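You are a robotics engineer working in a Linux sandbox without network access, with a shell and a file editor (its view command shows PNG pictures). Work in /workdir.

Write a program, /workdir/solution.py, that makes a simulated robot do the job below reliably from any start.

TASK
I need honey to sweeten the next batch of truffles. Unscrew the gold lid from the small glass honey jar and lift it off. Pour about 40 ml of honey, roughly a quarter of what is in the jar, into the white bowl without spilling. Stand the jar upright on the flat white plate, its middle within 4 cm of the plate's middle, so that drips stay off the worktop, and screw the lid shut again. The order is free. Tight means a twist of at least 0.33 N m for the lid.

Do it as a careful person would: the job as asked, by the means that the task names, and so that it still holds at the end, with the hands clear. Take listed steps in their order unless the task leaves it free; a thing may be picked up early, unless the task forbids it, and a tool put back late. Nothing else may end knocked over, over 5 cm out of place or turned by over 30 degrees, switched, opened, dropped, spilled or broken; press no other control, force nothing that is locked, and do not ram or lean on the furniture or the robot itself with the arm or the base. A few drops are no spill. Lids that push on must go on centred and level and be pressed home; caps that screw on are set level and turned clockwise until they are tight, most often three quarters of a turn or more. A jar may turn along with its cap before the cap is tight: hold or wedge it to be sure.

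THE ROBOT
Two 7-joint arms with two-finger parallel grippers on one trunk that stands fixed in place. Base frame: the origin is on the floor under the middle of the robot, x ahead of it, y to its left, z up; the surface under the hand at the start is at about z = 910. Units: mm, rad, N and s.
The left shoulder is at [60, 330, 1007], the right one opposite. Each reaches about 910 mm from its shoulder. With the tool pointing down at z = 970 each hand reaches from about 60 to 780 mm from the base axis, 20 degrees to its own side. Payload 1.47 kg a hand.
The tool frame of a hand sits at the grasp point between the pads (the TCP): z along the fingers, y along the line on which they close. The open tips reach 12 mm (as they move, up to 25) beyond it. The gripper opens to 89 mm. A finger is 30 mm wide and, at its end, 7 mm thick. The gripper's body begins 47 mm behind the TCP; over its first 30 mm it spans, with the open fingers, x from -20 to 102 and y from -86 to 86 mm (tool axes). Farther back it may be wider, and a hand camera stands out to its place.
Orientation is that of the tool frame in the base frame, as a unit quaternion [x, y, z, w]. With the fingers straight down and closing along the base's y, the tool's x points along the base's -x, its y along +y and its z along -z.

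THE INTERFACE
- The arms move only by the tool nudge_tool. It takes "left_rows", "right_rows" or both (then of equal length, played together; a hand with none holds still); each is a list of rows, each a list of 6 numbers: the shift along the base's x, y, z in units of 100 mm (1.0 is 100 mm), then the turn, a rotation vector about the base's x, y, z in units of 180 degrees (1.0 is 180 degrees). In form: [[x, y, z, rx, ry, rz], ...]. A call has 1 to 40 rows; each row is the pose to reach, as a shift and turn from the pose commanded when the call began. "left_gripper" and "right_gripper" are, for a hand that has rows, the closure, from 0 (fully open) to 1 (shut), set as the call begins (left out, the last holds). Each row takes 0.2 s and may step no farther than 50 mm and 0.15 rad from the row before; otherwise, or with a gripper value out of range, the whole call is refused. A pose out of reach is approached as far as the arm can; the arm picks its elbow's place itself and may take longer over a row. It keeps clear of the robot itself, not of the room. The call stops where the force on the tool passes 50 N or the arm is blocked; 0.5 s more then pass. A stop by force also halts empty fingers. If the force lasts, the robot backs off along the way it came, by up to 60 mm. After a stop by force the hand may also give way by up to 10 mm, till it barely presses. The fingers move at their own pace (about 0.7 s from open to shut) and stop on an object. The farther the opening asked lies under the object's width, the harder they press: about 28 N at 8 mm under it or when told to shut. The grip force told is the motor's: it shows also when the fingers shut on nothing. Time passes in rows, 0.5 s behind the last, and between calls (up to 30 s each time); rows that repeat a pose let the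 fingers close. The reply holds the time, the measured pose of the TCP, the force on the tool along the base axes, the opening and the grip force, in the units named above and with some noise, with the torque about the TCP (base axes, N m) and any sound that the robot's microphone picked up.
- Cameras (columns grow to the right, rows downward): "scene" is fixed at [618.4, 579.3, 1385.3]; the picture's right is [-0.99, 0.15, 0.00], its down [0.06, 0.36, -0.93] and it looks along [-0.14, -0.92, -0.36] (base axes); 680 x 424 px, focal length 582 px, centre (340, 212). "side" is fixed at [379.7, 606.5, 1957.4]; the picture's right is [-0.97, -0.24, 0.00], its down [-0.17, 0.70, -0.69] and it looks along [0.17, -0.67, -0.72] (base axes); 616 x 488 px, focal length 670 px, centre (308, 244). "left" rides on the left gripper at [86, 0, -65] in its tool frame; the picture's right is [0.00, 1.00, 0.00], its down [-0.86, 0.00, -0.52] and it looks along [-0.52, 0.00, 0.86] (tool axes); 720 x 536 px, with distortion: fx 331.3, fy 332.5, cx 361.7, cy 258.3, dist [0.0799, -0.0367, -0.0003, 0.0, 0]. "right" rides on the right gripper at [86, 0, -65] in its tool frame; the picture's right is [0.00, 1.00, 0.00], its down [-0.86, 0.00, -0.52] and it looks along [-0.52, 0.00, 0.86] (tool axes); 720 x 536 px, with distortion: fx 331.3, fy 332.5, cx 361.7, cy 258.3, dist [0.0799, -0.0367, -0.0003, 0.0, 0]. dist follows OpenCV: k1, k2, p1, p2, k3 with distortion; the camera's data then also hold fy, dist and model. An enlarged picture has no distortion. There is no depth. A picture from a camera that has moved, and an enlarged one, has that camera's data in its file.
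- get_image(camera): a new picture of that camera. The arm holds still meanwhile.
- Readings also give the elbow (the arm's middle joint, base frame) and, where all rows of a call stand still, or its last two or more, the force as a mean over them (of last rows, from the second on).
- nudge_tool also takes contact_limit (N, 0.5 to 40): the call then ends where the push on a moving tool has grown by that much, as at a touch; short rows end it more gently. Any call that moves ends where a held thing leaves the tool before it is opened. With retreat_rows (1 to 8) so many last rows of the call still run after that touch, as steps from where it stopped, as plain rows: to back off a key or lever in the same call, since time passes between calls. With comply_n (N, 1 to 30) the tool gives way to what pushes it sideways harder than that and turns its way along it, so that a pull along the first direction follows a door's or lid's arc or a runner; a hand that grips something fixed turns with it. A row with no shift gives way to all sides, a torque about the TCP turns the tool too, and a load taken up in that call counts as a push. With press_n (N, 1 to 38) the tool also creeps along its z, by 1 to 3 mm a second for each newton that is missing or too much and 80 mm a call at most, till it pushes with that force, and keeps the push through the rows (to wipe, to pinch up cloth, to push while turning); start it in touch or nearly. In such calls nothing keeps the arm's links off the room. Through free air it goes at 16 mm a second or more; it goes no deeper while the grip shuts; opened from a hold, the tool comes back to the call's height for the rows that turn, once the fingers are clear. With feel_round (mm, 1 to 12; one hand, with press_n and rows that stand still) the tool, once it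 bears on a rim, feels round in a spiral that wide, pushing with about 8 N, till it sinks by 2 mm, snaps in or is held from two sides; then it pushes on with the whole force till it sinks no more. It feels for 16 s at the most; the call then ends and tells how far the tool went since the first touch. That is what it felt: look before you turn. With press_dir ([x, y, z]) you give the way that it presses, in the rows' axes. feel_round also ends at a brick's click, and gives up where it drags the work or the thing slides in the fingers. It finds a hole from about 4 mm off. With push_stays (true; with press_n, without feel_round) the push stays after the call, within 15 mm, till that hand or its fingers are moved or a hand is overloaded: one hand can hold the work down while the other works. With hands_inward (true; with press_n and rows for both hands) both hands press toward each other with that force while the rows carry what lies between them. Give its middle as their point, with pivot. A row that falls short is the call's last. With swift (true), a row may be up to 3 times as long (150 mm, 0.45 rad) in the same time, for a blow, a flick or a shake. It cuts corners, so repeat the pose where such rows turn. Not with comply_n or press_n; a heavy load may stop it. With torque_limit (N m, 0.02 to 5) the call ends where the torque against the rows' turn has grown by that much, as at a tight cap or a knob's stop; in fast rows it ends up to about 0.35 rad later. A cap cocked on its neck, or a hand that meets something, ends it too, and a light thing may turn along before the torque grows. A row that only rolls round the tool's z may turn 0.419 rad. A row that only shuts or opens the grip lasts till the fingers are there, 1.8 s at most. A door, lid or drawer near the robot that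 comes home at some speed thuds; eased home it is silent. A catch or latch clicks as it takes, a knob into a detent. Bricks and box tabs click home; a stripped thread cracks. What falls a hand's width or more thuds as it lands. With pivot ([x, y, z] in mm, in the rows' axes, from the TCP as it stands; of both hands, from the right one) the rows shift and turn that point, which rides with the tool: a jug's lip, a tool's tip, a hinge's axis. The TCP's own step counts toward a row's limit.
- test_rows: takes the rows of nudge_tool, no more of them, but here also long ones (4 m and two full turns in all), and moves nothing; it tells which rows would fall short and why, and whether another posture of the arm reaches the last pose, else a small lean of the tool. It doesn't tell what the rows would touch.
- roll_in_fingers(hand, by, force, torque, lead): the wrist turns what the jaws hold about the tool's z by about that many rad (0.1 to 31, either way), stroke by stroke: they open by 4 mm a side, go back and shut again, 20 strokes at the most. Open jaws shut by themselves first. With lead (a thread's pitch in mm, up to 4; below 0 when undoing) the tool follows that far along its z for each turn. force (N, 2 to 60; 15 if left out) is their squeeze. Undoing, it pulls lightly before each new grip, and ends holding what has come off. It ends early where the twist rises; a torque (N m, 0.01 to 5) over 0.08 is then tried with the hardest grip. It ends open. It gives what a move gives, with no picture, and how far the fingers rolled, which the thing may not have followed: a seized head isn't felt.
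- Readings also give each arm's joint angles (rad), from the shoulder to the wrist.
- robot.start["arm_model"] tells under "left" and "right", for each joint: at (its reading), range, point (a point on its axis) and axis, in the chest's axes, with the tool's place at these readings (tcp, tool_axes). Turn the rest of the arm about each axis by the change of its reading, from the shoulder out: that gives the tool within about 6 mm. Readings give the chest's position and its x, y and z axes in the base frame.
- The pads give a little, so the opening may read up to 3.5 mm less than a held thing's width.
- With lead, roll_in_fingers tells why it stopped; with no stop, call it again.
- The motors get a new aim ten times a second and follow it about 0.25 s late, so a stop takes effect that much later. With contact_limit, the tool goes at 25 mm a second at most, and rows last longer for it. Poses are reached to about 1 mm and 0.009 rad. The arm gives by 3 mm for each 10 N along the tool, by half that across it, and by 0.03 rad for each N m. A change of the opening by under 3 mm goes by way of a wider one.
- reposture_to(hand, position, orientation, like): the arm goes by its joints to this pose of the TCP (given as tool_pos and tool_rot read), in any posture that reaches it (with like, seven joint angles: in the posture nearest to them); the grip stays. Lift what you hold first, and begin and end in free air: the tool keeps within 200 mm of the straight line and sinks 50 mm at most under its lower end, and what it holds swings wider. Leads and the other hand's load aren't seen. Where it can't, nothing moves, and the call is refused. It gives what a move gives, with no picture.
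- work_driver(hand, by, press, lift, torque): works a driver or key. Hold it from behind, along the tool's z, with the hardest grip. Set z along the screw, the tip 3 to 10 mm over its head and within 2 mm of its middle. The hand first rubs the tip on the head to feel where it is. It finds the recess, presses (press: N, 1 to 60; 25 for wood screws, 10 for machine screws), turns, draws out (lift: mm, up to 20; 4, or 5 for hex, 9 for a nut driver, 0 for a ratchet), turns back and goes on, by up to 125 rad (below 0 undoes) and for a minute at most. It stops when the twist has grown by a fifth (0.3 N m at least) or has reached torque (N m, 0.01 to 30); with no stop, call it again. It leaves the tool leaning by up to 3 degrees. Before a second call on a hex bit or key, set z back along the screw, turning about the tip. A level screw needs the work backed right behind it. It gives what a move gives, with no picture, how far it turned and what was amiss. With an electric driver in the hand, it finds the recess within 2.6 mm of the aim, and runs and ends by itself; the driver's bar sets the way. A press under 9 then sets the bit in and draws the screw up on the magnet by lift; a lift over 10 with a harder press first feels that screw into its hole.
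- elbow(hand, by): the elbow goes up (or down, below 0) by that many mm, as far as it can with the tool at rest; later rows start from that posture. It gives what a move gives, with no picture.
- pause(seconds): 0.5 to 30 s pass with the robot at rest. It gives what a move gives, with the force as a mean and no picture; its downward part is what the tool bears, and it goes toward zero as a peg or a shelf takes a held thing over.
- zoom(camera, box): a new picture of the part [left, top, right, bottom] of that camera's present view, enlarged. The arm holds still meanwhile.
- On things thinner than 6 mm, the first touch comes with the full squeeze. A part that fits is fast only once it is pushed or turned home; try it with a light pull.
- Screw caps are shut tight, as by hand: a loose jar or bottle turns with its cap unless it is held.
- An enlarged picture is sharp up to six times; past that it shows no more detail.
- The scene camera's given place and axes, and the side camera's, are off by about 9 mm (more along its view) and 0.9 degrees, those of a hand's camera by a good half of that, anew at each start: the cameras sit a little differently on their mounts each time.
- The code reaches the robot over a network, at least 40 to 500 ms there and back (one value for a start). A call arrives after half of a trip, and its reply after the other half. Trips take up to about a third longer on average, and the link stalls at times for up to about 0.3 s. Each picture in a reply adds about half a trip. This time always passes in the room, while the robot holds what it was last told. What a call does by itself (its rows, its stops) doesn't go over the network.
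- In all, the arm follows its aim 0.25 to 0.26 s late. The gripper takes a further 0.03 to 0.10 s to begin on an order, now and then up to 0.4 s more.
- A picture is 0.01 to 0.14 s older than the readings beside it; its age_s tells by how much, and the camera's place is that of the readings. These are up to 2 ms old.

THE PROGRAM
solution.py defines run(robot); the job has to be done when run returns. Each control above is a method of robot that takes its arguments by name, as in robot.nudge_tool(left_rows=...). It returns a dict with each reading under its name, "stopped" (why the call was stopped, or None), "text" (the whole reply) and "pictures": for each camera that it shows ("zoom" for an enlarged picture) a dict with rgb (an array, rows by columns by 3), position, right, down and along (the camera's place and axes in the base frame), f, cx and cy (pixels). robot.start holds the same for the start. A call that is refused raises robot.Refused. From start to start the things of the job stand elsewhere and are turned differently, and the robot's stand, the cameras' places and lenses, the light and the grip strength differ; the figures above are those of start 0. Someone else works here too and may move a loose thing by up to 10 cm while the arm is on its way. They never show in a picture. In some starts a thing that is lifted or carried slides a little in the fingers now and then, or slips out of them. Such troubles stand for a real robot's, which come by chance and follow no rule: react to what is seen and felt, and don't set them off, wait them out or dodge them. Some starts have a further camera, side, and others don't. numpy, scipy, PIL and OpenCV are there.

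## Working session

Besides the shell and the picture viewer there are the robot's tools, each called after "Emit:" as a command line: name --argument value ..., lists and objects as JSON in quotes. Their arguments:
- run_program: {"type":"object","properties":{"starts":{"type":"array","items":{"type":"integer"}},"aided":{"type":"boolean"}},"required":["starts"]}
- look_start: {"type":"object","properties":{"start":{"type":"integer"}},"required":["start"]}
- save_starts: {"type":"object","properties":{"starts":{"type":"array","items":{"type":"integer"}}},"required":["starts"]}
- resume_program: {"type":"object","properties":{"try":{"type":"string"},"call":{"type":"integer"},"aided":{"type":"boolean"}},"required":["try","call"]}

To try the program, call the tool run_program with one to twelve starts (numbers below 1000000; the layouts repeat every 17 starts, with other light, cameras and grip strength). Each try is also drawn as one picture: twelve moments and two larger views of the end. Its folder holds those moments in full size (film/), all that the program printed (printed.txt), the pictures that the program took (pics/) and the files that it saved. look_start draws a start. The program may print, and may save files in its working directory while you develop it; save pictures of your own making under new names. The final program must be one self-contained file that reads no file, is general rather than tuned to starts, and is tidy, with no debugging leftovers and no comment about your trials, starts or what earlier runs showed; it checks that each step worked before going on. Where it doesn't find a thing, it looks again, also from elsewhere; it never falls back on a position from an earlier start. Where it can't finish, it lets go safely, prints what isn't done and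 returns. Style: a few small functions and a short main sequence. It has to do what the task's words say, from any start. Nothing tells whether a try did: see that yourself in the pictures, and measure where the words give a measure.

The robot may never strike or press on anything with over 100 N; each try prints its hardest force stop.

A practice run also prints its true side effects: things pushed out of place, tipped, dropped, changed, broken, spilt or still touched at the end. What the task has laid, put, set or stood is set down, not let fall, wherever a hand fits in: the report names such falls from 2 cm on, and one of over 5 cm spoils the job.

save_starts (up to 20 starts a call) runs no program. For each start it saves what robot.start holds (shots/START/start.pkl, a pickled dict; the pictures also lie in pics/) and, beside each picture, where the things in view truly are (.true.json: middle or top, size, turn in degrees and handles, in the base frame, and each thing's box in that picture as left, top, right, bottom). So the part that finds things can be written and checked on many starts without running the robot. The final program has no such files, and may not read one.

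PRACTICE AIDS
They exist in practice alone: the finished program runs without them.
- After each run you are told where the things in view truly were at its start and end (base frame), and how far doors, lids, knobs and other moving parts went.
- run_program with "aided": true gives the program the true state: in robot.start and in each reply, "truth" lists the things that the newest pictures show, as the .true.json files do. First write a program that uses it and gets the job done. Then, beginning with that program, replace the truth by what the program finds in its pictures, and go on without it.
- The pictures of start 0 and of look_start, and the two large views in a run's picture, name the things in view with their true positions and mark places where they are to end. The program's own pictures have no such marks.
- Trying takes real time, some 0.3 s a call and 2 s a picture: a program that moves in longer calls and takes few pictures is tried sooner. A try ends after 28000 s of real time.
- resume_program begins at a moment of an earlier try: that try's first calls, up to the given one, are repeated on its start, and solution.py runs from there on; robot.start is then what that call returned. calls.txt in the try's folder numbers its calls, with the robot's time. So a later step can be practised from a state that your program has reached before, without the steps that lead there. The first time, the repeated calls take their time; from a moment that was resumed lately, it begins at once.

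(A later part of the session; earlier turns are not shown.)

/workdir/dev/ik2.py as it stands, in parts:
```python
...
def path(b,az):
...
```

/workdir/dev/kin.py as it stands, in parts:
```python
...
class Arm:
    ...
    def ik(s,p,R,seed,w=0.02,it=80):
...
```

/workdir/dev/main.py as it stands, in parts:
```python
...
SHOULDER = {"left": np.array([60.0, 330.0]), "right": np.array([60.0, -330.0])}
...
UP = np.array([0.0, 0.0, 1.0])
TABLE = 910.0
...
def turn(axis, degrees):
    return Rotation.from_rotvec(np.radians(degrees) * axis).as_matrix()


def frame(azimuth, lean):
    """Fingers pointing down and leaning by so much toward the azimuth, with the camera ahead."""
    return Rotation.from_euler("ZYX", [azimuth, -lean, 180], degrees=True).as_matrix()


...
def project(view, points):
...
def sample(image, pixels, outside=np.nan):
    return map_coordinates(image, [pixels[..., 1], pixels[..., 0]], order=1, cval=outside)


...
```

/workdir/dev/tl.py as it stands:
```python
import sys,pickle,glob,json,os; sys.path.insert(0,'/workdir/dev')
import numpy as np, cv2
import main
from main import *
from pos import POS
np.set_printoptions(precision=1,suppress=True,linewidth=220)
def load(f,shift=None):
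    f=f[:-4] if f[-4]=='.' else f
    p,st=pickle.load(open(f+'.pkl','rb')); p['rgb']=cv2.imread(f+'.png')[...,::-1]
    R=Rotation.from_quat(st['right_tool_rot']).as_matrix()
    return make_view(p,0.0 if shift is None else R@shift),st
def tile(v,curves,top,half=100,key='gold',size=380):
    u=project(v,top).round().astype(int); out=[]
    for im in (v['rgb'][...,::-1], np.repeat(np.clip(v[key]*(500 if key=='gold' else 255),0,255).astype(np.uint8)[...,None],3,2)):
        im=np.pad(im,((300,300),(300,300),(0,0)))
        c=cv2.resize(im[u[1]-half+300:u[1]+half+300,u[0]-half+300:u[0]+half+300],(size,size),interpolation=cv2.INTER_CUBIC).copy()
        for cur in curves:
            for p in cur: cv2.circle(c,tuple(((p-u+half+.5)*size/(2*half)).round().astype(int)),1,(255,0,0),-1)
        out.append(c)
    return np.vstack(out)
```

```bash
cd /workdir; cp dev/main.py solution.py; cp dev/main.py dev/main_v4.py; cat dev/pos.py; sed -n '/^\[8[89]\]/,$p' runs/021_start36/log.txt | head -80; ls runs/021_start36 runs/019_start27
```

```text
POS=[[(549, -85), (729, -58), (621, -382)], [(466, -222), (694, -143), (576, -410)], [(402, -87), (399, 53), (723, -168)], [(544, -209), (738, 45), (564, -429)], [(660, -301), (516, -8), (440, -487)], [(458, -223), (617, -114), (540, -480)], [(532, -170), (552, 23), (612, -373)], [(335, -434), (626, -335), (440, -592)], [(678, -222), (669, -22), (444, -423)], [(703, -160), (524, -163), (495, -429)], [(622, -242), (480, -29), (588, -415)], [(730, -232), (594, -33), (540, -483)], [(447, -173), (754, -77), (469, -379)], [(647, -144), (486, 33), (536, -353)], [(443, -270), (578, -52), (540, -458)], [(725, -85), (477, -50), (583, -388)], [(690, -237), (682, -45), (445, -353)]]
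[88] t246.3 nudge_tool {'right_rows': 1, 'right_gripper': 1}
      L p[420.3, -138.9, 1110.2] F[0.07, -0.11, -3.6] T[-0.02, 0.03, -0.05] w67.1 g27.6 q[ 0.5 -0.1  0.3  2.3  2.3  0.8  0.7]
      R p[411.6, -138.7, 1173.1] F[0.09, 0.34, 0.29] T[0.02, 0.01, 0.02] w58.7 g28.0 q[ 0.3 -0.8  0.2  2.4  0.   0.8  0.2]
[89] t247.8 nudge_tool {'left_rows': 1, 'left_gripper': 0}
      L p[420.3, -138.9, 1110.3] F[0.01, -0.27, -1.39] T[0.02, -0.02, -0.02] w88.9 g0.1 q[ 0.5 -0.1  0.3  2.3  2.3  0.8  0.7]
      R p[411.7, -138.8, 1171.5] F[-0.13, 0.02, 0.13] T[-0.01, 0.03, 0.01] w58.7 g28.0 q[ 0.3 -0.8  0.2  2.4  0.   0.8  0.2]
[90] t249.1 nudge_tool {'left_rows': 3}
      L p[401.9, -65.6, 1110.1] F[0.3, 0.1, 0.4] T[-0.02, -0.02, -0.03] w88.9 g0.1 q[ 0.4 -0.3  0.2  2.5  2.2  0.9  0.8]
      R p[411.7, -138.8, 1171.5] F[-0.3, -0.2, 0.7] T[-0.02, 0.03, 0.0] w58.7 g28.4 q[ 0.3 -0.8  0.2  2.4  0.   0.8  0.2]
[91] t251.4 nudge_tool {'left_rows': 8}
      L p[518.3, 150.0, 1174.0] F[0.5, -0.3, 0.1] T[-0.01, 0.0, 0.03] w88.9 g0.0 q[ 0.1 -0.2 -0.2  2.3  1.6  1.4  1.1]
      R p[411.6, -138.9, 1171.6] F[-0.4, -0.7, -0.7] T[0.0, 0.04, -0.01] w58.7 g28.0 q[ 0.3 -0.8  0.2  2.4  0.   0.8  0.2]
[92] t253.1 nudge_tool {'right_rows': 1}
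      L p[518.3, 149.6, 1173.8] F[-0.1, -0.4, 0.1] T[0.01, 0.02, -0.01] w88.9 g0.1 q[ 0.1 -0.2 -0.2  2.3  1.6  1.4  1.1]
      R p[411.2, -138.8, 1171.7] F[-0.3, -0.3, -0.6] T[-0.04, 0.02, 0.02] w58.7 g27.8 q[ 0.3 -0.8  0.2  2.4  0.   0.8  0.2]
[93] t255.8 nudge_tool {'right_rows': 9}
      L p[518.3, 149.9, 1173.2] F[-0.3, -0.1, -0.4] T[-0.01, -0.04, 0.04] w88.9 g0.0 q[ 0.1 -0.2 -0.2  2.3  1.6  1.4  1.1]
      R p[700.1, -164.0, 1174.4] F[1.2, -0.6, -1.8] T[0.05, -0.08, 0.05] w0.0 g22.7 q[ 0.1  0.2  0.1  1.6 -0.   0.7  0. ]
      heard: thud
      stopped in row 9 (right hand): the held thing left the tool; the commanded pose is now the measured one
[94] tNone get_image {'camera': 'right'} honey jar [541.0, -70.0, 945.0] tilt 90 yaw -146.0; cereal bowl [399.0, 53.0, 944.0] tilt 0 yaw 91.0; lid [522.0, -30.0, 945.0] tilt 90 yaw 26.0;
   # fit plate [ 723.4 -169.2  929. ] tilt 0.0 match 0.85
   # fit plate [789.5 249.6 922.1] tilt 0.0 match 0.15
   # fit plate [677. -53. 930.] tilt 0.0 match 0.00
   # locate plate [ 723.4 -169.2  929. ]
[95] t258.5 nudge_tool {'right_rows': 4}
      L p[517.8, 149.7, 1174.2] F[-0.2, -0.3, 0.9] T[0.01, 0.02, 0.01] w88.9 g0.1 q[ 0.1 -0.2 -0.2  2.3  1.6  1.4  1.1]
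      R p[716.1, -170.5, 1118.3] F[0.5, 1.3, -0.2] T[0.0, 0.0, -0.01] w0.0 g22.3 q[ 0.1  0.2  0.1  1.7 -0.1  0.6  0. ]
[96] t260.1 nudge_tool {'right_rows': 4}
      L p[517.8, 149.7, 1174.3] F[-0.2, -0.2, 0.1] T[0.0, -0.02, 0.01] w88.9 g0.1 q[ 0.1 -0.2 -0.2  2.3  1.6  1.4  1.1]
      R p[717.2, -171.0, 1046.2] F[-0.5, -0.6, -0.1] T[-0.01, 0.0, 0.02] w0.0 g22.4 q[ 0.1  0.2  0.1  1.8 -0.1  0.4  0. ]
[97] tNone get_image {'camera': 'right'} honey jar [541.0, -70.0, 945.0] tilt 90 yaw -146.0; cereal bowl [399.0, 53.0, 944.0] tilt 0 yaw 91.0; lid [522.0, -30.0, 945.0] tilt 90 yaw 26.0;
   # fit plate [ 723.5 -168.9  929.5] tilt 0.0 match 0.81
[98] t264.5 nudge_tool {'right_rows': 16, 'contact_limit': 4}
      L p[517.8, 149.7, 1174.3] F[1.2, -1.2, -0.1] T[0.01, -0.01, -0.03] w88.9 g0.0 q[ 0.1 -0.2 -0.2  2.3  1.6  1.4  1.1]
      R p[718.6, -170.3, 1000.5] F[0.0, 0.0, 0.0] T[0.0, 0.03, 0.0] w0.0 g22.9 q[ 0.1  0.3  0.1  1.9 -0.1  0.3  0.1]
   # STEP place_jar FAILED no support was felt under the load
[99] t265.4 nudge_tool {'left_rows': 1, 'left_gripper': 0}
      L p[520.0, 150.1, 1175.0] F[-0.4, -0.1, -0.1] T[0.01, 0.01, -0.02] w88.9 g0.1 q[ 0.1 -0.2 -0.2  2.3  1.6  1.4  1.1]
      R p[718.5, -170.2, 1000.8] F[1.1, -0.4, 0.4] T[-0.01, 0.0, -0.03] w0.0 g22.2 q[ 0.1  0.3  0.1  1.9 -0.1  0.3  0.1]
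[100] t266.9 nudge_tool {'right_rows': 1, 'right_gripper': 0}
      L p[519.9, 150.1, 1175.1] F[-0.12, 0.04, -0.01] T[0.01, -0.02, 0.0] w88.9 g0.1 q[ 0.1 -0.2 -0.2  2.3  1.6  1.4  1.1]
      R p[718.5, -170.2, 1000.8] F[0.05, -0.15, -0.01] T[-0.02, -0.03, -0.01] w88.8 g0.0 q[ 0.1  0.3  0.1  1.9 -0.1  0.3  0.1]
[101] t269.0 nudge_tool {'right_rows': 6}
      L p[520.3, 150.1, 1174.8] F[-0.3, 0.2, 0.1] T[-0.03, 0.04, 0.05] w88.9 g0.1 q[ 0.1 -0.2 -0.2  2.3  1.6  1.4  1.1]
      R p[565.4, -208.0, 1136.2] F[-0.2, -0.7, -0.3] T[0.04, 0.04, 0.01] w88.8 g0.0 q[ 0.1 -0.3  0.1  2.2  0.1  0.6 -0.1]
[102] tNone get_image {'camera': 'right'} honey jar [541.0, -70.0, 945.0] tilt 90 yaw -146.0; cereal bowl [399.0, 53.0, 944.0] tilt 0 yaw 91.0; lid [522.0, -30.0, 945.0] tilt 90 yaw 26.0;
   # fit lid [433.6   8.3 978.8] tilt 0.0 match 0.36
   # fit lid [523.6 -35.2 951.2] tilt 0.0 match 0.33
   # fit lid [ 521.  -47. 1009.] tilt 0.0 match 0.00
   # locate lid None
[103] t270.8 nudge_tool {'right_rows': 2}
      L p[520.4, 150.3, 1174.7] F[-0.4, -0.5, -0.1] T[-0.04, 0.02, 0.02] w88.9 g0.1 q[ 0.1 -0.2 -0.2  2.3  1.6  1.4  1.1]
      R p[630.9, -202.8, 1125.3] F[0.2, 0.6, 0.0] T[0.02, -0.04, 0.0] w88.8 g0.1 q[ 0.1 -0.1  0.1  2.   0.   0.5 -0. ]
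[104] tNone get_image {'camera': 'right'} honey jar [541.0, -70.0, 945.0] tilt 90 yaw -146.0; cereal bowl [399.0, 53.0, 944.0] tilt 0 yaw 91.0; lid [522.0, -30.0, 945.0] tilt 90 yaw 26.0;
   # fit lid [528.6 -44.1 965.3] tilt 0.0 match 0.38
   # fit lid [ 830. -422. 1009.] tilt 0.0 match 0.00
   # fit lid [ 548.  -38. 1009.] tilt 0.0 match 0.00
   # locate lid None
[105] t272.8 nudge_tool {'right_rows': 3}
      L p[520.3, 150.2, 1174.8] F[-1.0, 0.2, -0.2] T[0.0, 0.03, -0.01] w88.9 g0.1 q[ 0.1 -0.2 -0.2  2.3  1.6  1.4  1.1]
      R p[565.7, -146.4, 1128.8] F[0.3, -0.3, 0.3] T[0.0, -0.01, -0.02] w88.8 g0.1 q[ 0.2 -0.3  0.2  2.2  0.1  0.6 -0.1]
[106] tNone get_image {'camera': 'right'} honey jar [541.0, -70.0, 945.0] tilt 90 yaw -146.0; cereal bowl [399.0, 53.0, 944.0] tilt 0 yaw 91.0; lid [522.0, -30.0, 945.0] tilt 90 yaw 26.0;
   # fit lid [431.2  20.9 975.6] tilt 0.0 match 0.50
   # fit lid [ 470.  -20. 1009.] tilt 0.0 match 0.00
   # fit lid [ 473.   19. 1009.] tilt 0.0 match 0.00
   # locate lid None
[107] t274.8 nudge_tool {'right_rows': 4}
      L p[520.3, 150.2, 1174.8] F[-0.3, -0.6, 0.1] T[0.0, -0.02, 0.02] w88.9 g0.1 q[ 0.1 -0.2 -0.2  2.3  1.6  1.4  1.1]
      R p[568.2, -268.0, 1136.9] F[-0.3, 0.0, -0.6] T[-0.01, -0.04, 0.01] w88.8 g0.0 q[ 0.1 -0.3  0.1  2.2  0.   0.7 -0. ]
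[108] tNone get_image {'camera': 'right'} honey jar [541.0, -70.0, 945.0] tilt 90 yaw -146.0; cereal bowl [399.0, 53.0, 944.0] tilt 0 yaw 91.0; lid [522.0, -30.0, 945.0] tilt 90 yaw 26.0;
   # fit lid [ 819.7 -463.  1009.4] tilt 0.0 match 0.21
   # fit lid [ 809. -440. 1009.] tilt 0.0 match 0.00
   # fit lid [521.7 -30.5 950. ] tilt 0.0 match 0.49
   # locate lid None
[109] t276.6 nudge_tool {'right_rows': 3}
      L p[520.4, 150.2, 1174.8] F[0.4, -0.2, -0.7] T[0.0, -0.02, -0.03] w88.9 g0.0 q[ 0.1 -0.2 -0.2  2.3  1.6  1.4  1.1]
      R p[473.3, -265.1, 1174.0] F[0.6, -0.2, 0.9] T[-0.01, 0.0, 0.01] w88.8 g0.1 q[ 0.1 -0.4  0.1  2.   0.   1.2 -0. ]
[110] tNone get_image {'camera': 'right'} honey jar [541.0, -70.0, 945.0] tilt 90 yaw -146.0; cereal bowl [399.0, 53.0, 944.0] tilt 0 yaw 91.0; lid [522.0, -30.0, 945.0] tilt 90 yaw 26.0;
   # fit lid [423.1  -1.3 984.4] tilt 0.0 match 0.54
runs/019_start27:
calls.txt
film
film.png
log.txt
pics
printed.txt
solution.py
v003.pkl
v003.png
v005.pkl
v005.png
v007.pkl
v007.png
v009.pkl
v009.png
v011.pkl
v011.png
v013.pkl
v013.png

runs/021_start36:
calls.txt
film
film.png
log.txt
pics
printed.txt
solution.py
v006.pkl
v006.png
v008.pkl
v008.png
v010.pkl
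v010.png
v012.pkl
v012.png
v014.pkl
v014.png
v016.pkl
v016.png
v020.pkl
v020.png
v025.pkl
v025.png
v028.pkl
v028.png
v029.pkl
v029.png
v033.pkl
v033.png
v038.pkl
v038.png
v041.pkl
v041.png
v044.pkl
v044.png
v047.pkl
v047.png
v050.pkl
v050.png
v053.pkl
v053.png
v056.pkl
v056.png
v066.pkl
v066.png
v067.pkl
v067.png
v069.pkl
v069.png
v072.pkl
v072.png
v073.pkl
v073.png
v075.pkl
v075.png
v076.pkl
v076.png
v079.pkl
v079.png
v086.pkl
v086.png
v094.pkl
v094.png
v097.pkl
v097.png
v102.pkl
v102.png
v104.pkl
v104.png
v106.pkl
v106.png
v108.pkl
v108.png
v110.pkl
v110.png
v112.pkl
v112.png
v114.pkl
v114.png
v116.pkl
v116.png
v118.pkl
v118.png
v120.pkl
v120.png
v122.pkl
v122.png
v126.pkl
v126.png
v128.pkl
v128.png
v130.pkl
v130.png
v132.pkl
v132.png
v134.pkl
v134.png
v136.pkl
v136.png
v138.pkl
v138.png
v140.pkl
v140.png
v142.pkl
v142.png
v144.pkl
v144.png
v146.pkl
v146.png
v150.pkl
v150.png
v152.pkl
v152.png
v154.pkl
v154.png
v156.pkl
v156.png
v158.pkl
v158.png
v160.pkl
v160.png
v162.pkl
v162.png
v164.pkl
v164.png
v166.pkl
v166.png
v168.pkl
v168.png
v170.pkl
v170.png
v174.pkl
v174.png
v176.pkl
v176.png
v178.pkl
v178.png
v180.pkl
v180.png
v182.pkl
v182.png
v184.pkl
v184.png
v186.pkl
v186.png
v188.pkl
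v188.png
v190.pkl
v190.png
v192.pkl
v192.png
v194.pkl
v194.png
```

```bash
cd /workdir; cat dev/kin.py; cat dev/ik5.py | head -60; cat dev/mont.py; cat dev/inhand.py
```

```text
import numpy as np, pickle
from scipy.spatial.transform import Rotation as Rot
from scipy.optimize import least_squares
S=pickle.load(open('/workdir/shots/0/start.pkl','rb'))
class Arm:
    def __init__(s,hand,st=S):
        m=st['arm_model'][hand]; s.q0=np.array(m['at']); s.lim=np.array(m['range'])
        s.pt=np.array(m['point'])+st['chest position']; s.ax=np.array(m['axis']); s.ax/=np.linalg.norm(s.ax,axis=1)[:,None]
        s.tcp=np.array(m['tcp'])+st['chest position']; s.R=Rot.from_matrix(np.array(m['tool_axes']).T).as_matrix()
    def fk(s,q,full=False):
        R=np.eye(3);t=np.zeros(3);P=[];A=[]
        for i in range(7):
            P.append(R@s.pt[i]+t);A.append(R@s.ax[i])
            r=Rot.from_rotvec(s.ax[i]*(q[i]-s.q0[i])).as_matrix()
            t=t+R@(s.pt[i]-r@s.pt[i]);R=R@r
        if full: return R@s.tcp+t,R@s.R,np.array(P),np.array(A)
        return R@s.tcp+t,R@s.R
    def ik(s,p,R,seed,w=0.02,it=80):
        q=np.array(seed,float)
        for k in range(it):
            pp,RR,P,A=s.fk(q,True)
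            e=np.r_[(p-pp)/300,Rot.from_matrix(R@RR.T).as_rotvec()]
            if np.abs(e).max()<2e-4: break
            J=np.vstack([np.cross(A,pp-P).T/300,A.T])
            d=J.T@np.linalg.solve(J@J.T+1e-3*np.eye(6),e)
            d*=min(1,0.3/np.abs(d).max())
            q=np.clip(q+d,s.lim[:,0]+.02,s.lim[:,1]-.02)
        return q,np.abs(e).max()
def side(az,tilt=0,up=False):
    z=np.array([np.cos(az)*np.cos(tilt),np.sin(az)*np.cos(tilt),-np.sin(tilt)])
    y=np.array([-np.sin(az),np.cos(az),0])*(-1 if up else 1)
    return np.c_[np.cross(y,z),y,z]
if __name__=='__main__':
    np.set_printoptions(precision=2,suppress=True,linewidth=200)
    L=Arm('left');rng=np.random.default_rng(0)
    print(side(0))
    for p in ([450,-50,1110],[480,-100,1110]):
      for az in (-30,-45,-60,-75,-90):
        sols=[]
        for k in range(30):
            seed=np.r_[rng.uniform(0,1.2),rng.uniform(-.5,.8),rng.uniform(-.5,.5),rng.uniform(.5,1.5),rng.uniform(-3,3),rng.uniform(-1.5,2),rng.uniform(-3,3)]
            q,e=L.ik(np.array(p,float),side(np.radians(az)),seed)
            if e<1e-3: sols.append(q)
        print(p,az,len(sols))
        for q in sols[:5]:
            _,_,P,_=L.fk(q,True);print('   ',q,P[3].round(),P[4].round())
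import sys; sys.path.insert(0,'dev')
from kin import *
from pos import POS
import main as M
np.set_printoptions(precision=1,suppress=True,linewidth=200)
L=Arm('left');Rr=Arm('right')
print(L.lim)
def spots():
    return np.array([(x,y) for x in range(420,561,20) for y in range(-300,-59,20) if M.bearing('right',(x,y))[1]<490],float)
def choose(jar,things):
    S=spots(); path=jar+np.linspace(0,1,12)[:,None,None]*(S-jar)
    room=np.min([np.linalg.norm(path-c,axis=2)-r for c,r in things],axis=0).clip(max=90)
    return S[np.argmax(room.mean(0)+room[-1]-0.05*np.linalg.norm(S-jar,axis=1))],path,room
for j,b,p in POS:
    j,b,p=map(np.array,(j,b,p)); w,_,_=choose(j,[(b,75),(p,100)])
    seg=j+np.linspace(0,1,30)[:,None]*(w-j)
    out=[]
    for back in (0,80):
        q,e=L.ik(np.r_[w,1114]-back*M.SIDE[:,2],M.SIDE,[0.4,-0.1,0.1,2.3,2.1,0.9,0.8],it=200); out.append((q,round(e,4)))
    q2,e2=Rr.ik(np.r_[w,1245],M.frame(15,0),[.2,.1,.4,1.3,0,1.8,.3],it=200)
    print(j,w,'gap end',np.round([np.linalg.norm(w-b)-75,np.linalg.norm(w-p)-100]),'min',np.round([np.linalg.norm(seg-b,axis=1).min()-75,np.linalg.norm(seg-p,axis=1).min()-100]),*out[0],'R',q2,round(e2,4))
import sys,cv2,numpy as np
def mont(files,out,cols,w=None):
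    ims=[cv2.imread(f) for f in files]
    w=w or ims[0].shape[1]
    h=max(int(i.shape[0]*w/i.shape[1]) for i in ims)
    T=[]
    for f,i in zip(files,ims):
        r=cv2.resize(i,(w,int(i.shape[0]*w/i.shape[1])),interpolation=cv2.INTER_AREA)
        t=np.zeros((h,w,3),np.uint8);t[:r.shape[0]]=r
        cv2.putText(t,f[-34:],(3,14),0,0.45,(0,255,0),1)
        T.append(t)
    while len(T)%cols:T.append(np.zeros((h,w,3),np.uint8))
    cv2.imwrite(out,np.vstack([np.hstack(T[i:i+cols]) for i in range(0,len(T),cols)]))
if __name__=='__main__':
    mont(sys.argv[4:],sys.argv[1],int(sys.argv[2]),int(sys.argv[3]))
import sys,re,pickle; sys.path.insert(0,'/workdir/dev')
import numpy as np
from scipy.spatial.transform import Rotation as Ro
np.set_printoptions(precision=0,suppress=True,floatmode='fixed')
for d in sys.argv[1:]:
    print('==',d); last={}
    for l in open(d+'/log.txt'):
        m=re.match(r'\[(\d+)\] tNone get_image',l)
        if 'held thing left' in l or 'sound' in l.lower() or 'heard' in l.lower(): print('   ',n,l.strip()[:110])
        k=re.match(r'\[(\d+)\]',l)
        if k: n=k.group(1)
        if not m: continue
        _,st=pickle.load(open(f'{d}/v{int(n):03d}.pkl','rb'))
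        for name,h in (('honey jar','left'),('lid','right')):
            g=re.search(name+r' \[(.*?)\] tilt (\S+) yaw (\S+);',l)
            if not g or st[h+'_grasp_force']<8: last.pop(name,None) if g else 0; continue
            R=Ro.from_quat(st[h+'_tool_rot']).as_matrix(); rel=(np.array(g.group(1).split(','),float)-st[h+'_tool_pos'])@R
            if name not in last or np.abs(rel-last[name]).max()>1.8:
                print('   ',n,f"t{st['t']}",name,'in',h,rel.round(),'tilt',g.group(2),'w',st[h+'_width']); last[name]=rel
```

```bash
cd /workdir; python dev/mont.py dev/m.png 3 600 runs/021_start36/v{102,104,106,108,110,112,114,116,118}.png; grep -h "get_image" runs/019_start27/log.txt; python dev/mont.py dev/m1.png 3 600 runs/019_start27/v0*.png
```

```text
[3] tNone get_image {'camera': 'right'} honey jar [632.0, -118.0, 945.0] tilt 90 yaw 82.0; cereal bowl [456.0, 2.0, 944.0] tilt 0 yaw -166.0; lid [677.0, -124.0, 945.0] tilt 90 yaw 82.0;
[5] tNone get_image {'camera': 'right'} honey jar [632.0, -118.0, 945.0] tilt 90 yaw 82.0; cereal bowl [456.0, 2.0, 944.0] tilt 0 yaw -166.0; lid [677.0, -124.0, 945.0] tilt 90 yaw 82.0;
[7] tNone get_image {'camera': 'right'} honey jar [632.0, -118.0, 945.0] tilt 90 yaw 82.0; cereal bowl [456.0, 2.0, 944.0] tilt 0 yaw -166.0; lid [677.0, -124.0, 945.0] tilt 90 yaw 82.0;
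[9] tNone get_image {'camera': 'right'} honey jar [632.0, -118.0, 945.0] tilt 90 yaw 82.0; cereal bowl [456.0, 2.0, 944.0] tilt 0 yaw -166.0; lid [677.0, -124.0, 945.0] tilt 90 yaw 82.0;
[11] tNone get_image {'camera': 'right'} honey jar [632.0, -118.0, 945.0] tilt 90 yaw 82.0; cereal bowl [456.0, 2.0, 944.0] tilt 0 yaw -166.0; lid [677.0, -124.0, 945.0] tilt 90 yaw 82.0;
[13] tNone get_image {'camera': 'right'} honey jar [632.0, -118.0, 945.0] tilt 90 yaw 82.0; cereal bowl [456.0, 2.0, 944.0] tilt 0 yaw -166.0; lid [677.0, -124.0, 945.0] tilt 90 yaw 82.0;
```

View /workdir/dev/m.png

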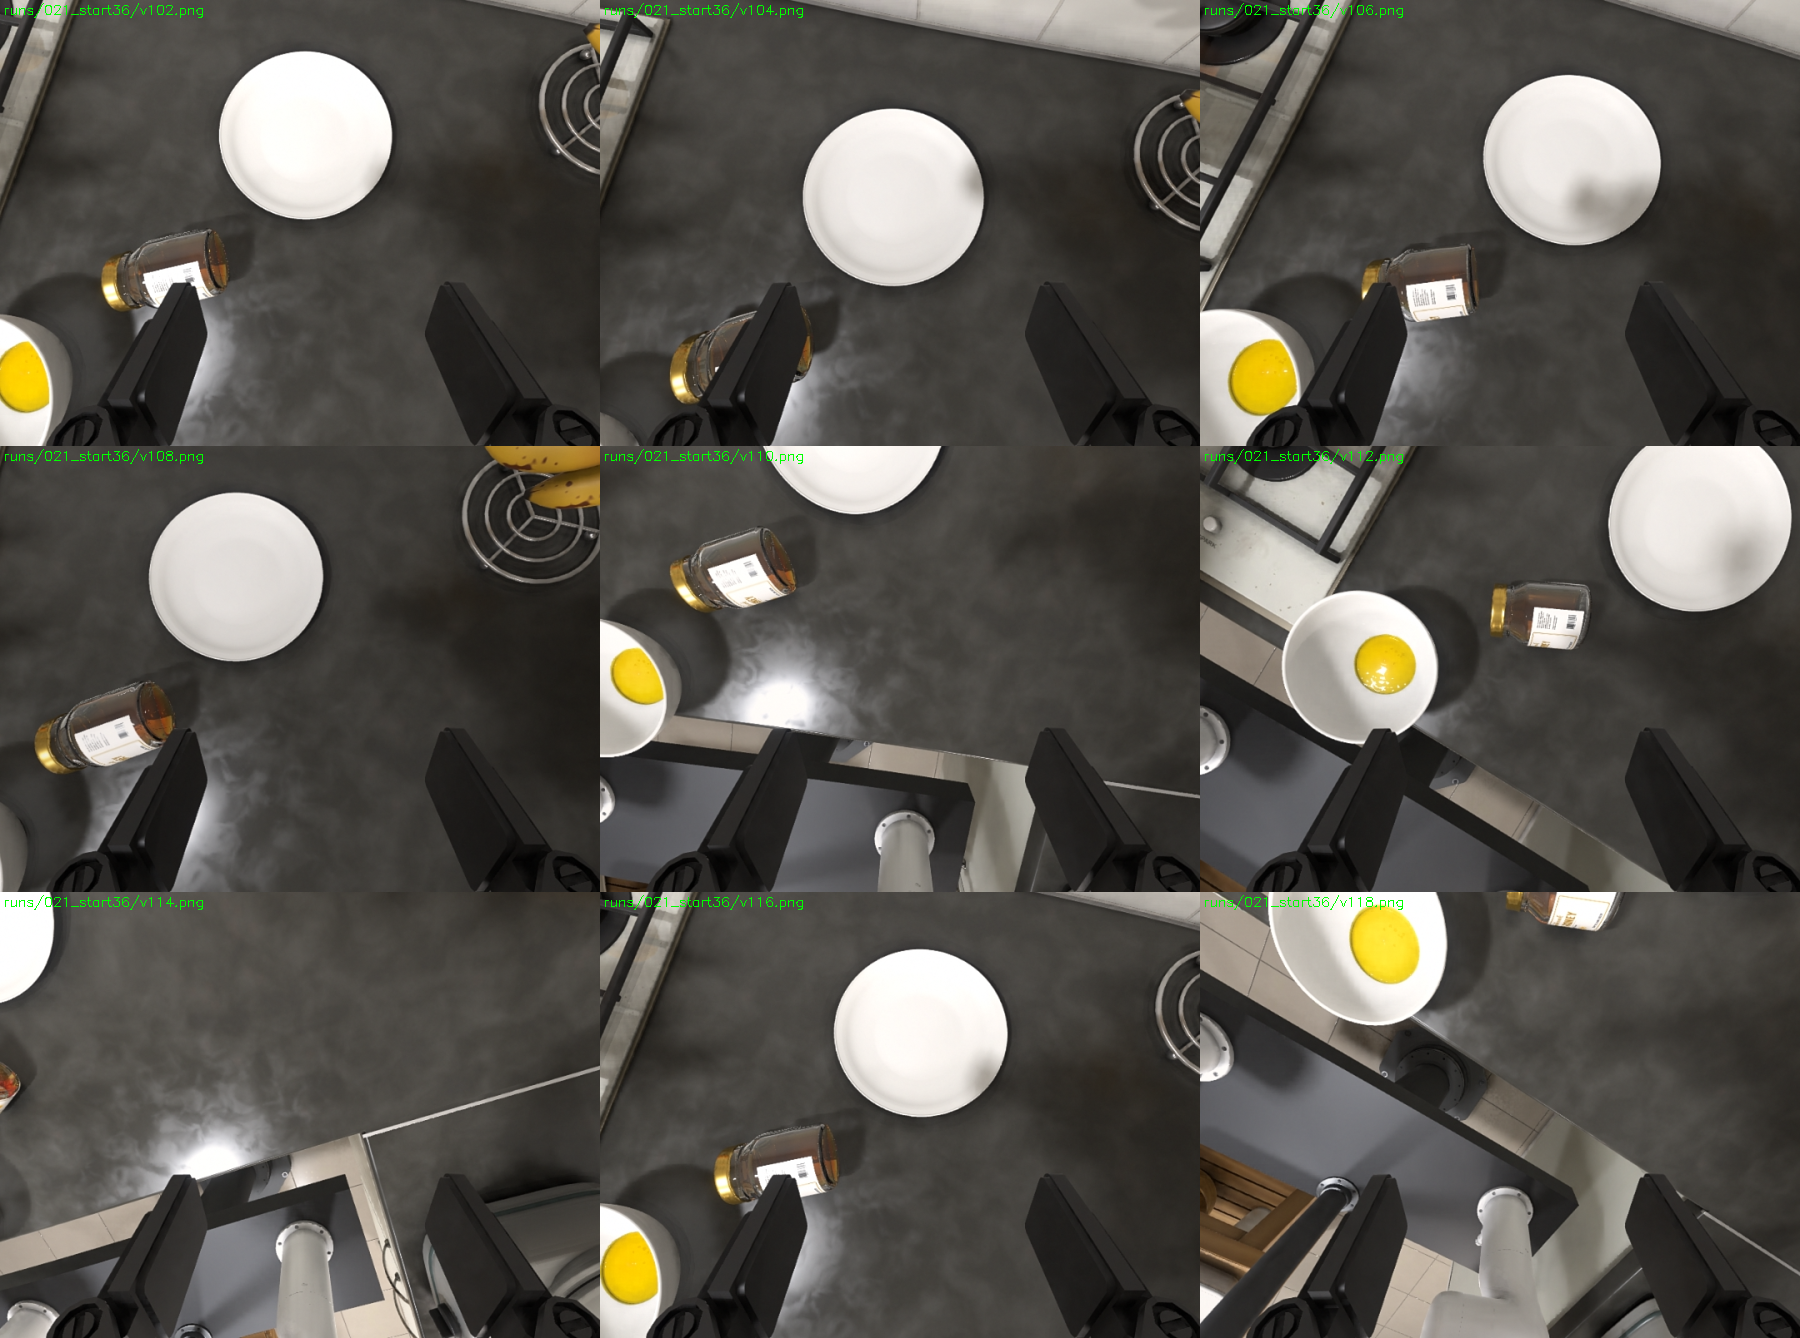

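View /workdir/dev/m1.png

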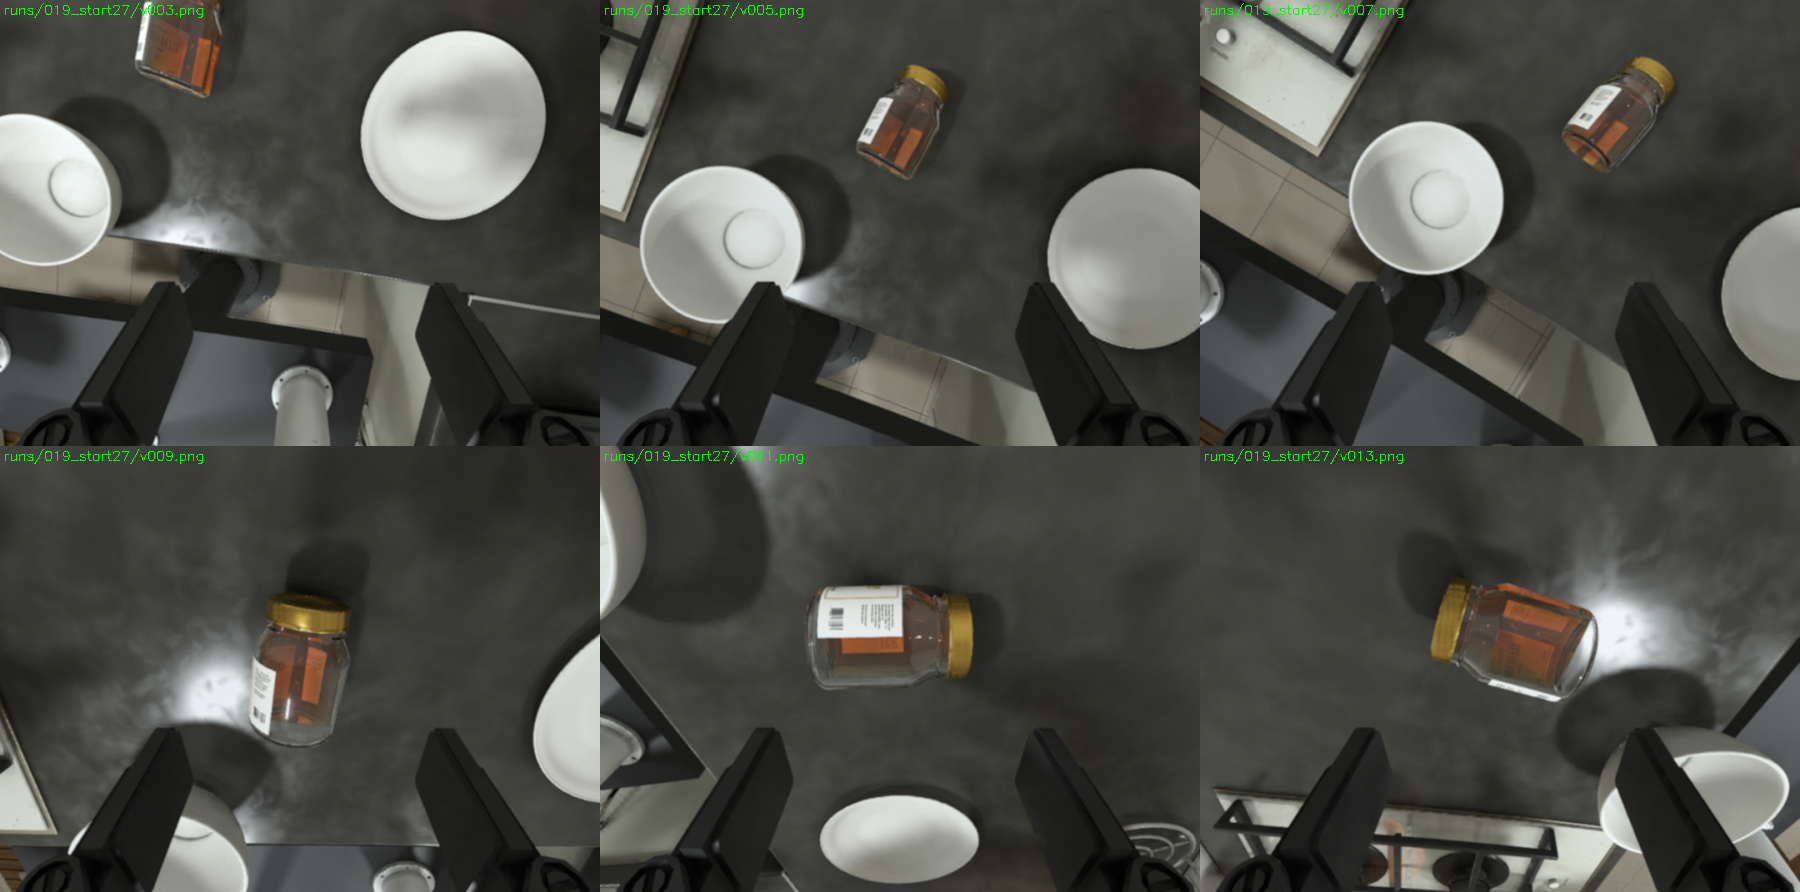

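```bash
cd /workdir; cat > dev/ik6.py <<'E'
import sys; sys.path.insert(0,'dev')
from kin import *
import main as M
np.set_printoptions(precision=1,suppress=True,linewidth=200)
Rr=Arm('right'); print(Rr.lim.T)
for b in (-20,10,35):
  for z in (955,1015,1060):
    out=[]
    for d in range(250,800,25):
        p=np.r_[M.SHOULDER['right']+d*np.array([np.cos(np.radians(b)),np.sin(np.radians(b))]),z]
        q,e=Rr.ik(p,M.frame(b,0),[0.1,-0.1,0.1,1.8,0,1.2,0],it=200)
        out.append(d if e<2e-3 else 0)
    print(b,z,out)
E
python dev/ik6.py; grep -n "plate\|Step\|STEP" runs/021_start27/log.txt | tail -20;  grep -h "get_image" runs/021_start27/log.txt | sed 's/.*cereal bowl/bowl/' | cut -c1-40 | uniq
```

```text
[[-3.1 -2.  -3.1 -0.1 -3.1 -1.7 -3.1]
 [ 3.1  2.1  3.1  3.2  3.1  3.1  3.1]]
-20 955 [250, 275, 300, 325, 350, 375, 400, 425, 450, 475, 500, 525, 550, 575, 600, 625, 650, 675, 0, 0, 0, 0]
-20 1015 [250, 275, 300, 325, 350, 375, 400, 425, 450, 475, 500, 525, 550, 575, 600, 625, 650, 0, 0, 0, 0, 0]
-20 1060 [250, 275, 300, 325, 350, 375, 400, 425, 450, 475, 500, 525, 550, 575, 600, 625, 650, 0, 0, 0, 0, 0]
10 955 [250, 275, 300, 325, 350, 375, 400, 425, 450, 475, 500, 525, 550, 575, 600, 625, 650, 675, 0, 0, 0, 0]
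10 1015 [250, 275, 300, 325, 350, 375, 400, 425, 450, 475, 500, 525, 550, 575, 600, 625, 650, 0, 0, 0, 0, 0]
10 1060 [250, 275, 300, 325, 350, 375, 400, 425, 450, 475, 500, 525, 550, 575, 600, 625, 650, 0, 0, 0, 0, 0]
35 955 [250, 275, 300, 325, 350, 375, 400, 425, 450, 475, 500, 525, 550, 575, 600, 625, 650, 675, 0, 0, 0, 0]
35 1015 [250, 275, 300, 325, 350, 375, 400, 425, 450, 475, 500, 525, 550, 575, 600, 625, 650, 0, 0, 0, 0, 0]
35 1060 [250, 275, 300, 325, 350, 375, 400, 425, 450, 475, 500, 525, 550, 575, 600, 625, 650, 0, 0, 0, 0, 0]
9:   # fit plate [ 587.6 -416.   931.5] tilt 0.0 match 0.76
10:   # fit plate [577.6  56.5 880.5] tilt 0.0 match 0.74
11:   # fit plate [629.8 235.1 931.4] tilt 0.0 match 0.18
12:   # locate plate [ 587.6 -416.   931.5]
19:   # STEP get_ready done
118:   # STEP open_jar done
215:   # STEP pour done
291:   # STEP close_jar done
319:   # fit plate [ 589.1 -417.   930.5] tilt 0.0 match 0.74
320:   # fit plate [423.3 103.6 886.6] tilt 0.0 match 0.49
321:   # fit plate [ 458. -281.  930.] tilt 0.0 match 0.00
322:   # locate plate [ 589.1 -417.   930.5]
330:   # fit plate [ 588.3 -416.5  931.9] tilt 0.0 match 0.68
353:   # fit plate [ 589.3 -417.5  931.2] tilt 0.0 match 1.00
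354:   # fit plate [ 272. -407.  930.] tilt 0.0 match 0.00
355:   # fit plate [ 509.2 -313.5  936.2] tilt 0.0 match 0.10
356:   # locate plate [ 589.3 -417.5  931.2]
357:   # STEP place_jar done
358:   # STEP let_go done
bowl [480.0, -29.0, 944.0] tilt 0 yaw -1
```

```bash
cd /workdir; cat > dev/f1.py <<'E'
from tl import *
import re,time
def worktop(height, cell=3.0):
    xs, ys = np.arange(200, 950, cell), np.arange(-800, 350, cell)
    return np.stack(np.broadcast_arrays(xs[:, None], ys, TABLE + height), -1)
def locate_fallen(view):
    grid = worktop(38)
    gold, amber = (sample(view[key], project(view, grid), 0) for key in ("is_gold", "amber"))
    honey = np.clip(amber * 10 - 0.7, 0, 1) * (1 - gold)
    best, need = None, 0.0
    for azimuth in range(0, 360, 10):
        along, across = np.tensordot(turn(UP, -azimuth)[:2, :2], np.mgrid[-90:91:3, -90:91:3], 1)
        gap = np.maximum(abs(along) - 7, abs(across) - 28)
        band, rim, body = gap < 0, (gap > 4) & (gap < 16), (abs(along - 50) < 35) & (abs(across) < 30)
        a=cv2.filter2D(gold, -1, band / band.sum() - rim / rim.sum()); b=cv2.filter2D(honey, -1, body / body.sum())
        score = a * np.minimum(b * 4, 1)
        ij = np.unravel_index(score.argmax(), score.shape)
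        if score[ij] > need:
            best, need = (grid[ij], azimuth, a[ij], b[ij]), score[ij]
    return best, need, gold, honey
if __name__=='__main__':
  T=[]
  for d,ns,tr in (('runs/021_start36',(102,104,106,108,110,112,114,116,118,120,122),((522,-30),(541,-70))),('runs/019_start27',(3,5,7,9,11,13),((677,-124),(632,-118)))):
    az=np.degrees(np.arctan2(tr[1][1]-tr[0][1],tr[1][0]-tr[0][0]))%360
    for n in ns:
        v,_=load(f'{d}/v{n:03d}'); t=time.time(); b,s,g,h=locate_fallen(v)
        print(d,n,'err',b[0][:2]-tr[0],'az',b[1],round(az),'%.2f %.2f score %.2f'%(b[2],b[3],s),round(time.time()-t,2))
        i,j=int((tr[0][0]-200)/3),int((tr[0][1]+800)/3)
        T.append(cv2.resize((np.dstack([0*g,g,np.maximum(g,h)])[i-45:i+45,j-45:j+45]*255).astype(np.uint8),(270,270)))
  T.append(0*T[0])
  cv2.imwrite('dev/m.png',np.vstack([np.hstack(T[i:i+6]) for i in (0,6,12)]))
E
python dev/f1.py
```

```text
runs/021_start36 102 err [-10.   4.] az 300 295 0.79 0.32 score 0.79 0.28
runs/021_start36 104 err [-4. 10.] az 290 295 0.74 0.20 score 0.60 0.27
runs/021_start36 106 err [8. 7.] az 280 295 0.47 0.35 score 0.47 0.27
runs/021_start36 108 err [-13.   7.] az 310 295 0.70 0.25 score 0.70 0.27
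runs/021_start36 110 err [-7.  7.] az 300 295 0.84 0.21 score 0.72 0.27
runs/021_start36 112 err [ 2. -5.] az 300 295 0.92 0.46 score 0.92 0.27
runs/021_start36 114 err [  35. -110.] az 130 295 0.07 0.06 score 0.02 0.27
runs/021_start36 116 err [-7.  4.] az 300 295 0.82 0.34 score 0.82 0.28
runs/021_start36 118 err [-139.   64.] az 190 295 0.61 0.18 score 0.44 0.27Traceback (most recent call last):
  File "/workdir/dev/f1.py", line 27, in <module>
    print(d,n,'err',b[0][:2]-tr[0],'az',b[1],round(az),'%.2f %.2f score %.2f'%(b[2],b[3],s),round(time.time()-t,2))
                    ~^^^
TypeError: 'NoneType' object is not subscriptable
```

View /workdir/dev/m.png

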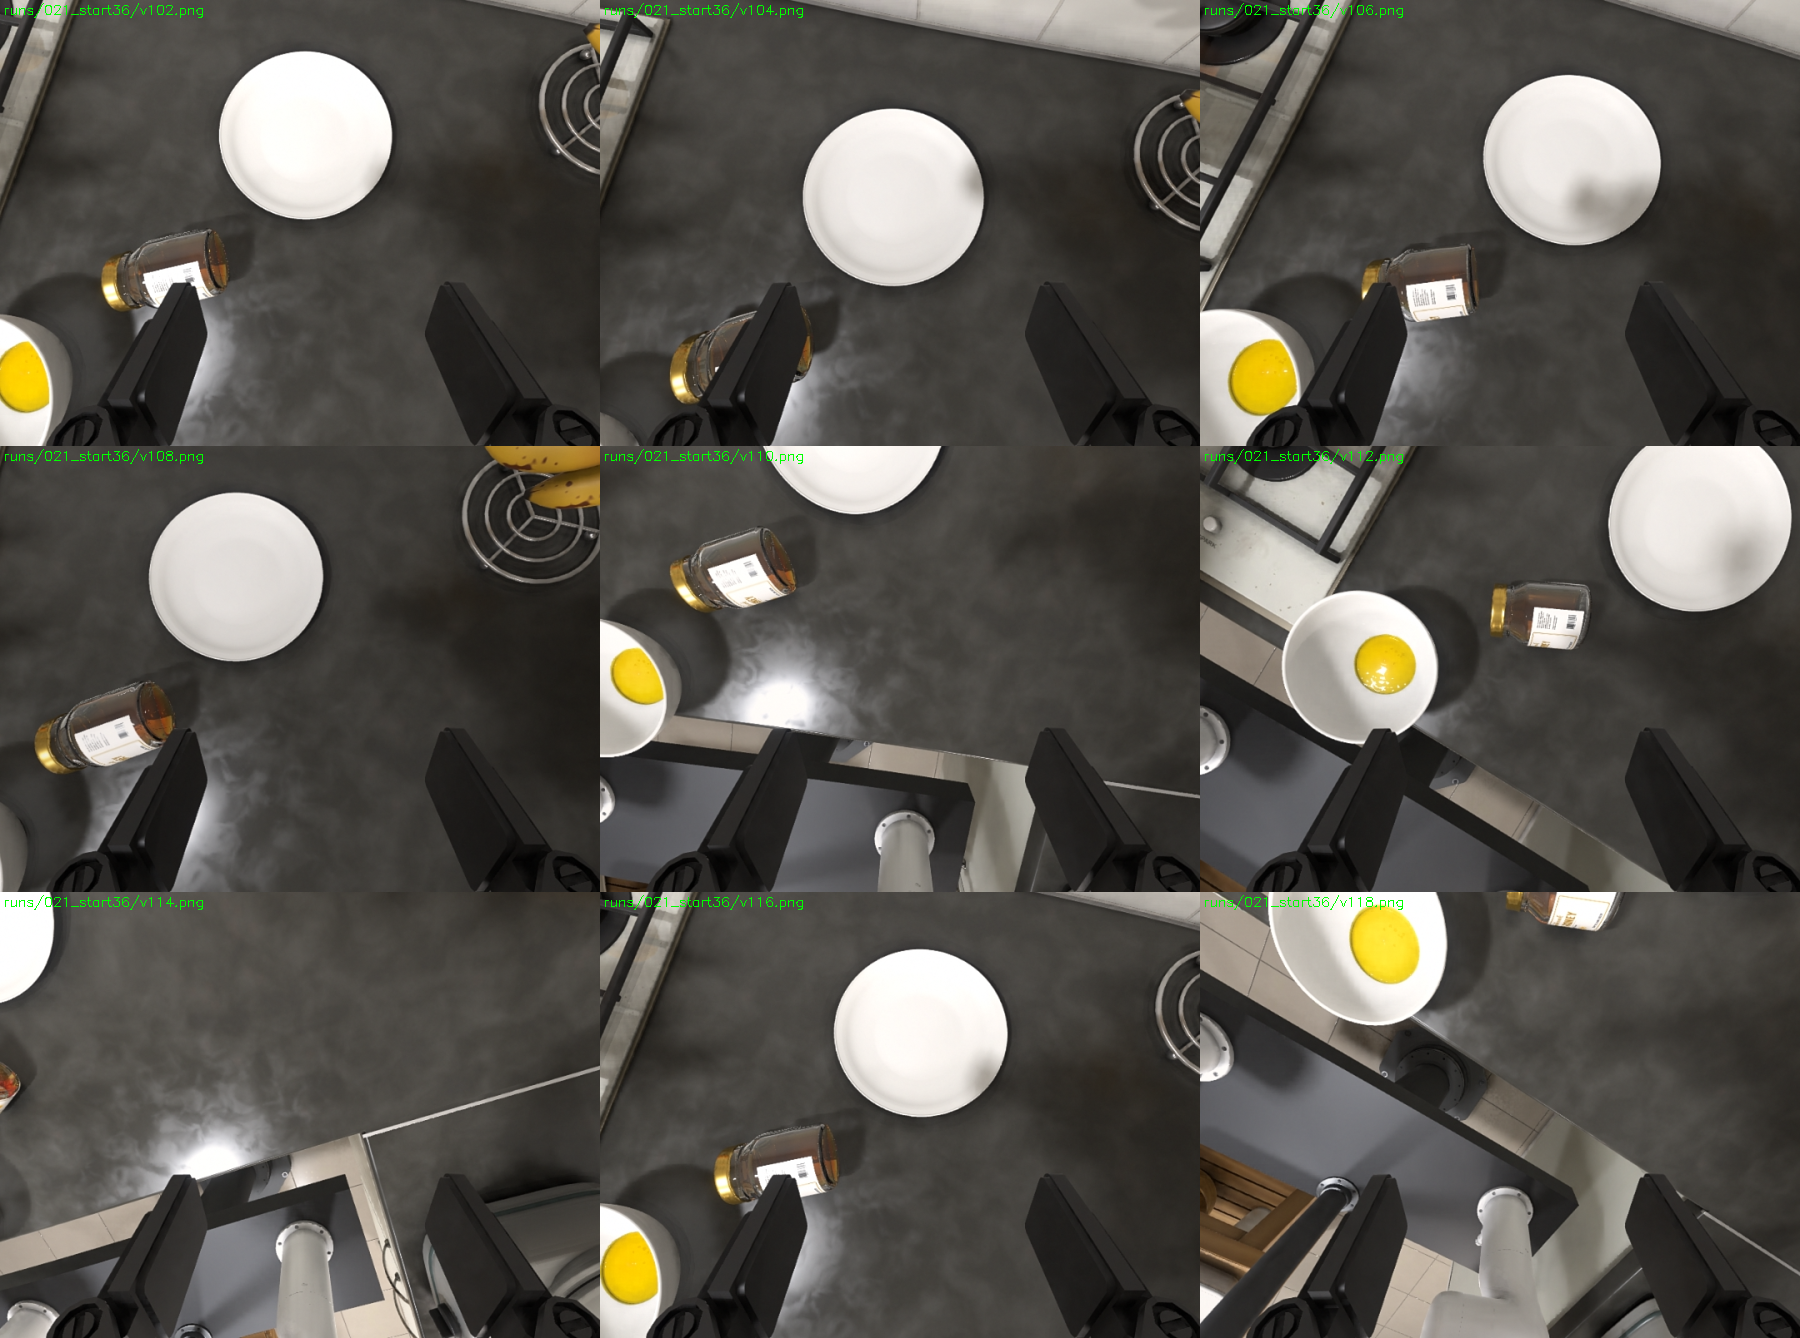

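```bash
cd /workdir; sed -i 's/best, need = None, 0.0/best, need = None, -1.0/' dev/f1.py; python dev/f1.py
```

```text
runs/021_start36 102 err [-10.   4.] az 300 295 0.79 0.32 score 0.79 0.28
runs/021_start36 104 err [-4. 10.] az 290 295 0.74 0.20 score 0.60 0.29
runs/021_start36 106 err [8. 7.] az 280 295 0.47 0.35 score 0.47 0.28
runs/021_start36 108 err [-13.   7.] az 310 295 0.70 0.25 score 0.70 0.28
runs/021_start36 110 err [-7.  7.] az 300 295 0.84 0.21 score 0.72 0.28
runs/021_start36 112 err [ 2. -5.] az 300 295 0.92 0.46 score 0.92 0.27
runs/021_start36 114 err [  35. -110.] az 130 295 0.07 0.06 score 0.02 0.27
runs/021_start36 116 err [-7.  4.] az 300 295 0.82 0.34 score 0.82 0.26
runs/021_start36 118 err [-139.   64.] az 190 295 0.61 0.18 score 0.44 0.27
runs/021_start36 120 err [-322. -770.] az 0 295 0.00 0.00 score 0.00 0.28
runs/021_start36 122 err [ 2. -8.] az 300 295 0.95 0.62 score 0.95 0.28
runs/019_start27 3 err [-63. -22.] az 80 172 0.15 0.58 score 0.15 0.28
runs/019_start27 5 err [ 9. -4.] az 170 172 0.85 0.76 score 0.85 0.28
runs/019_start27 7 err [15. -7.] az 170 172 0.81 0.65 score 0.81 0.28
runs/019_start27 9 err [-3. -1.] az 170 172 0.94 0.77 score 0.94 0.29
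runs/019_start27 11 err [ 6. -4.] az 180 172 0.95 0.55 score 0.95 0.29
runs/019_start27 13 err [ 0. -1.] az 170 172 1.00 0.88 score 1.00 0.29
```

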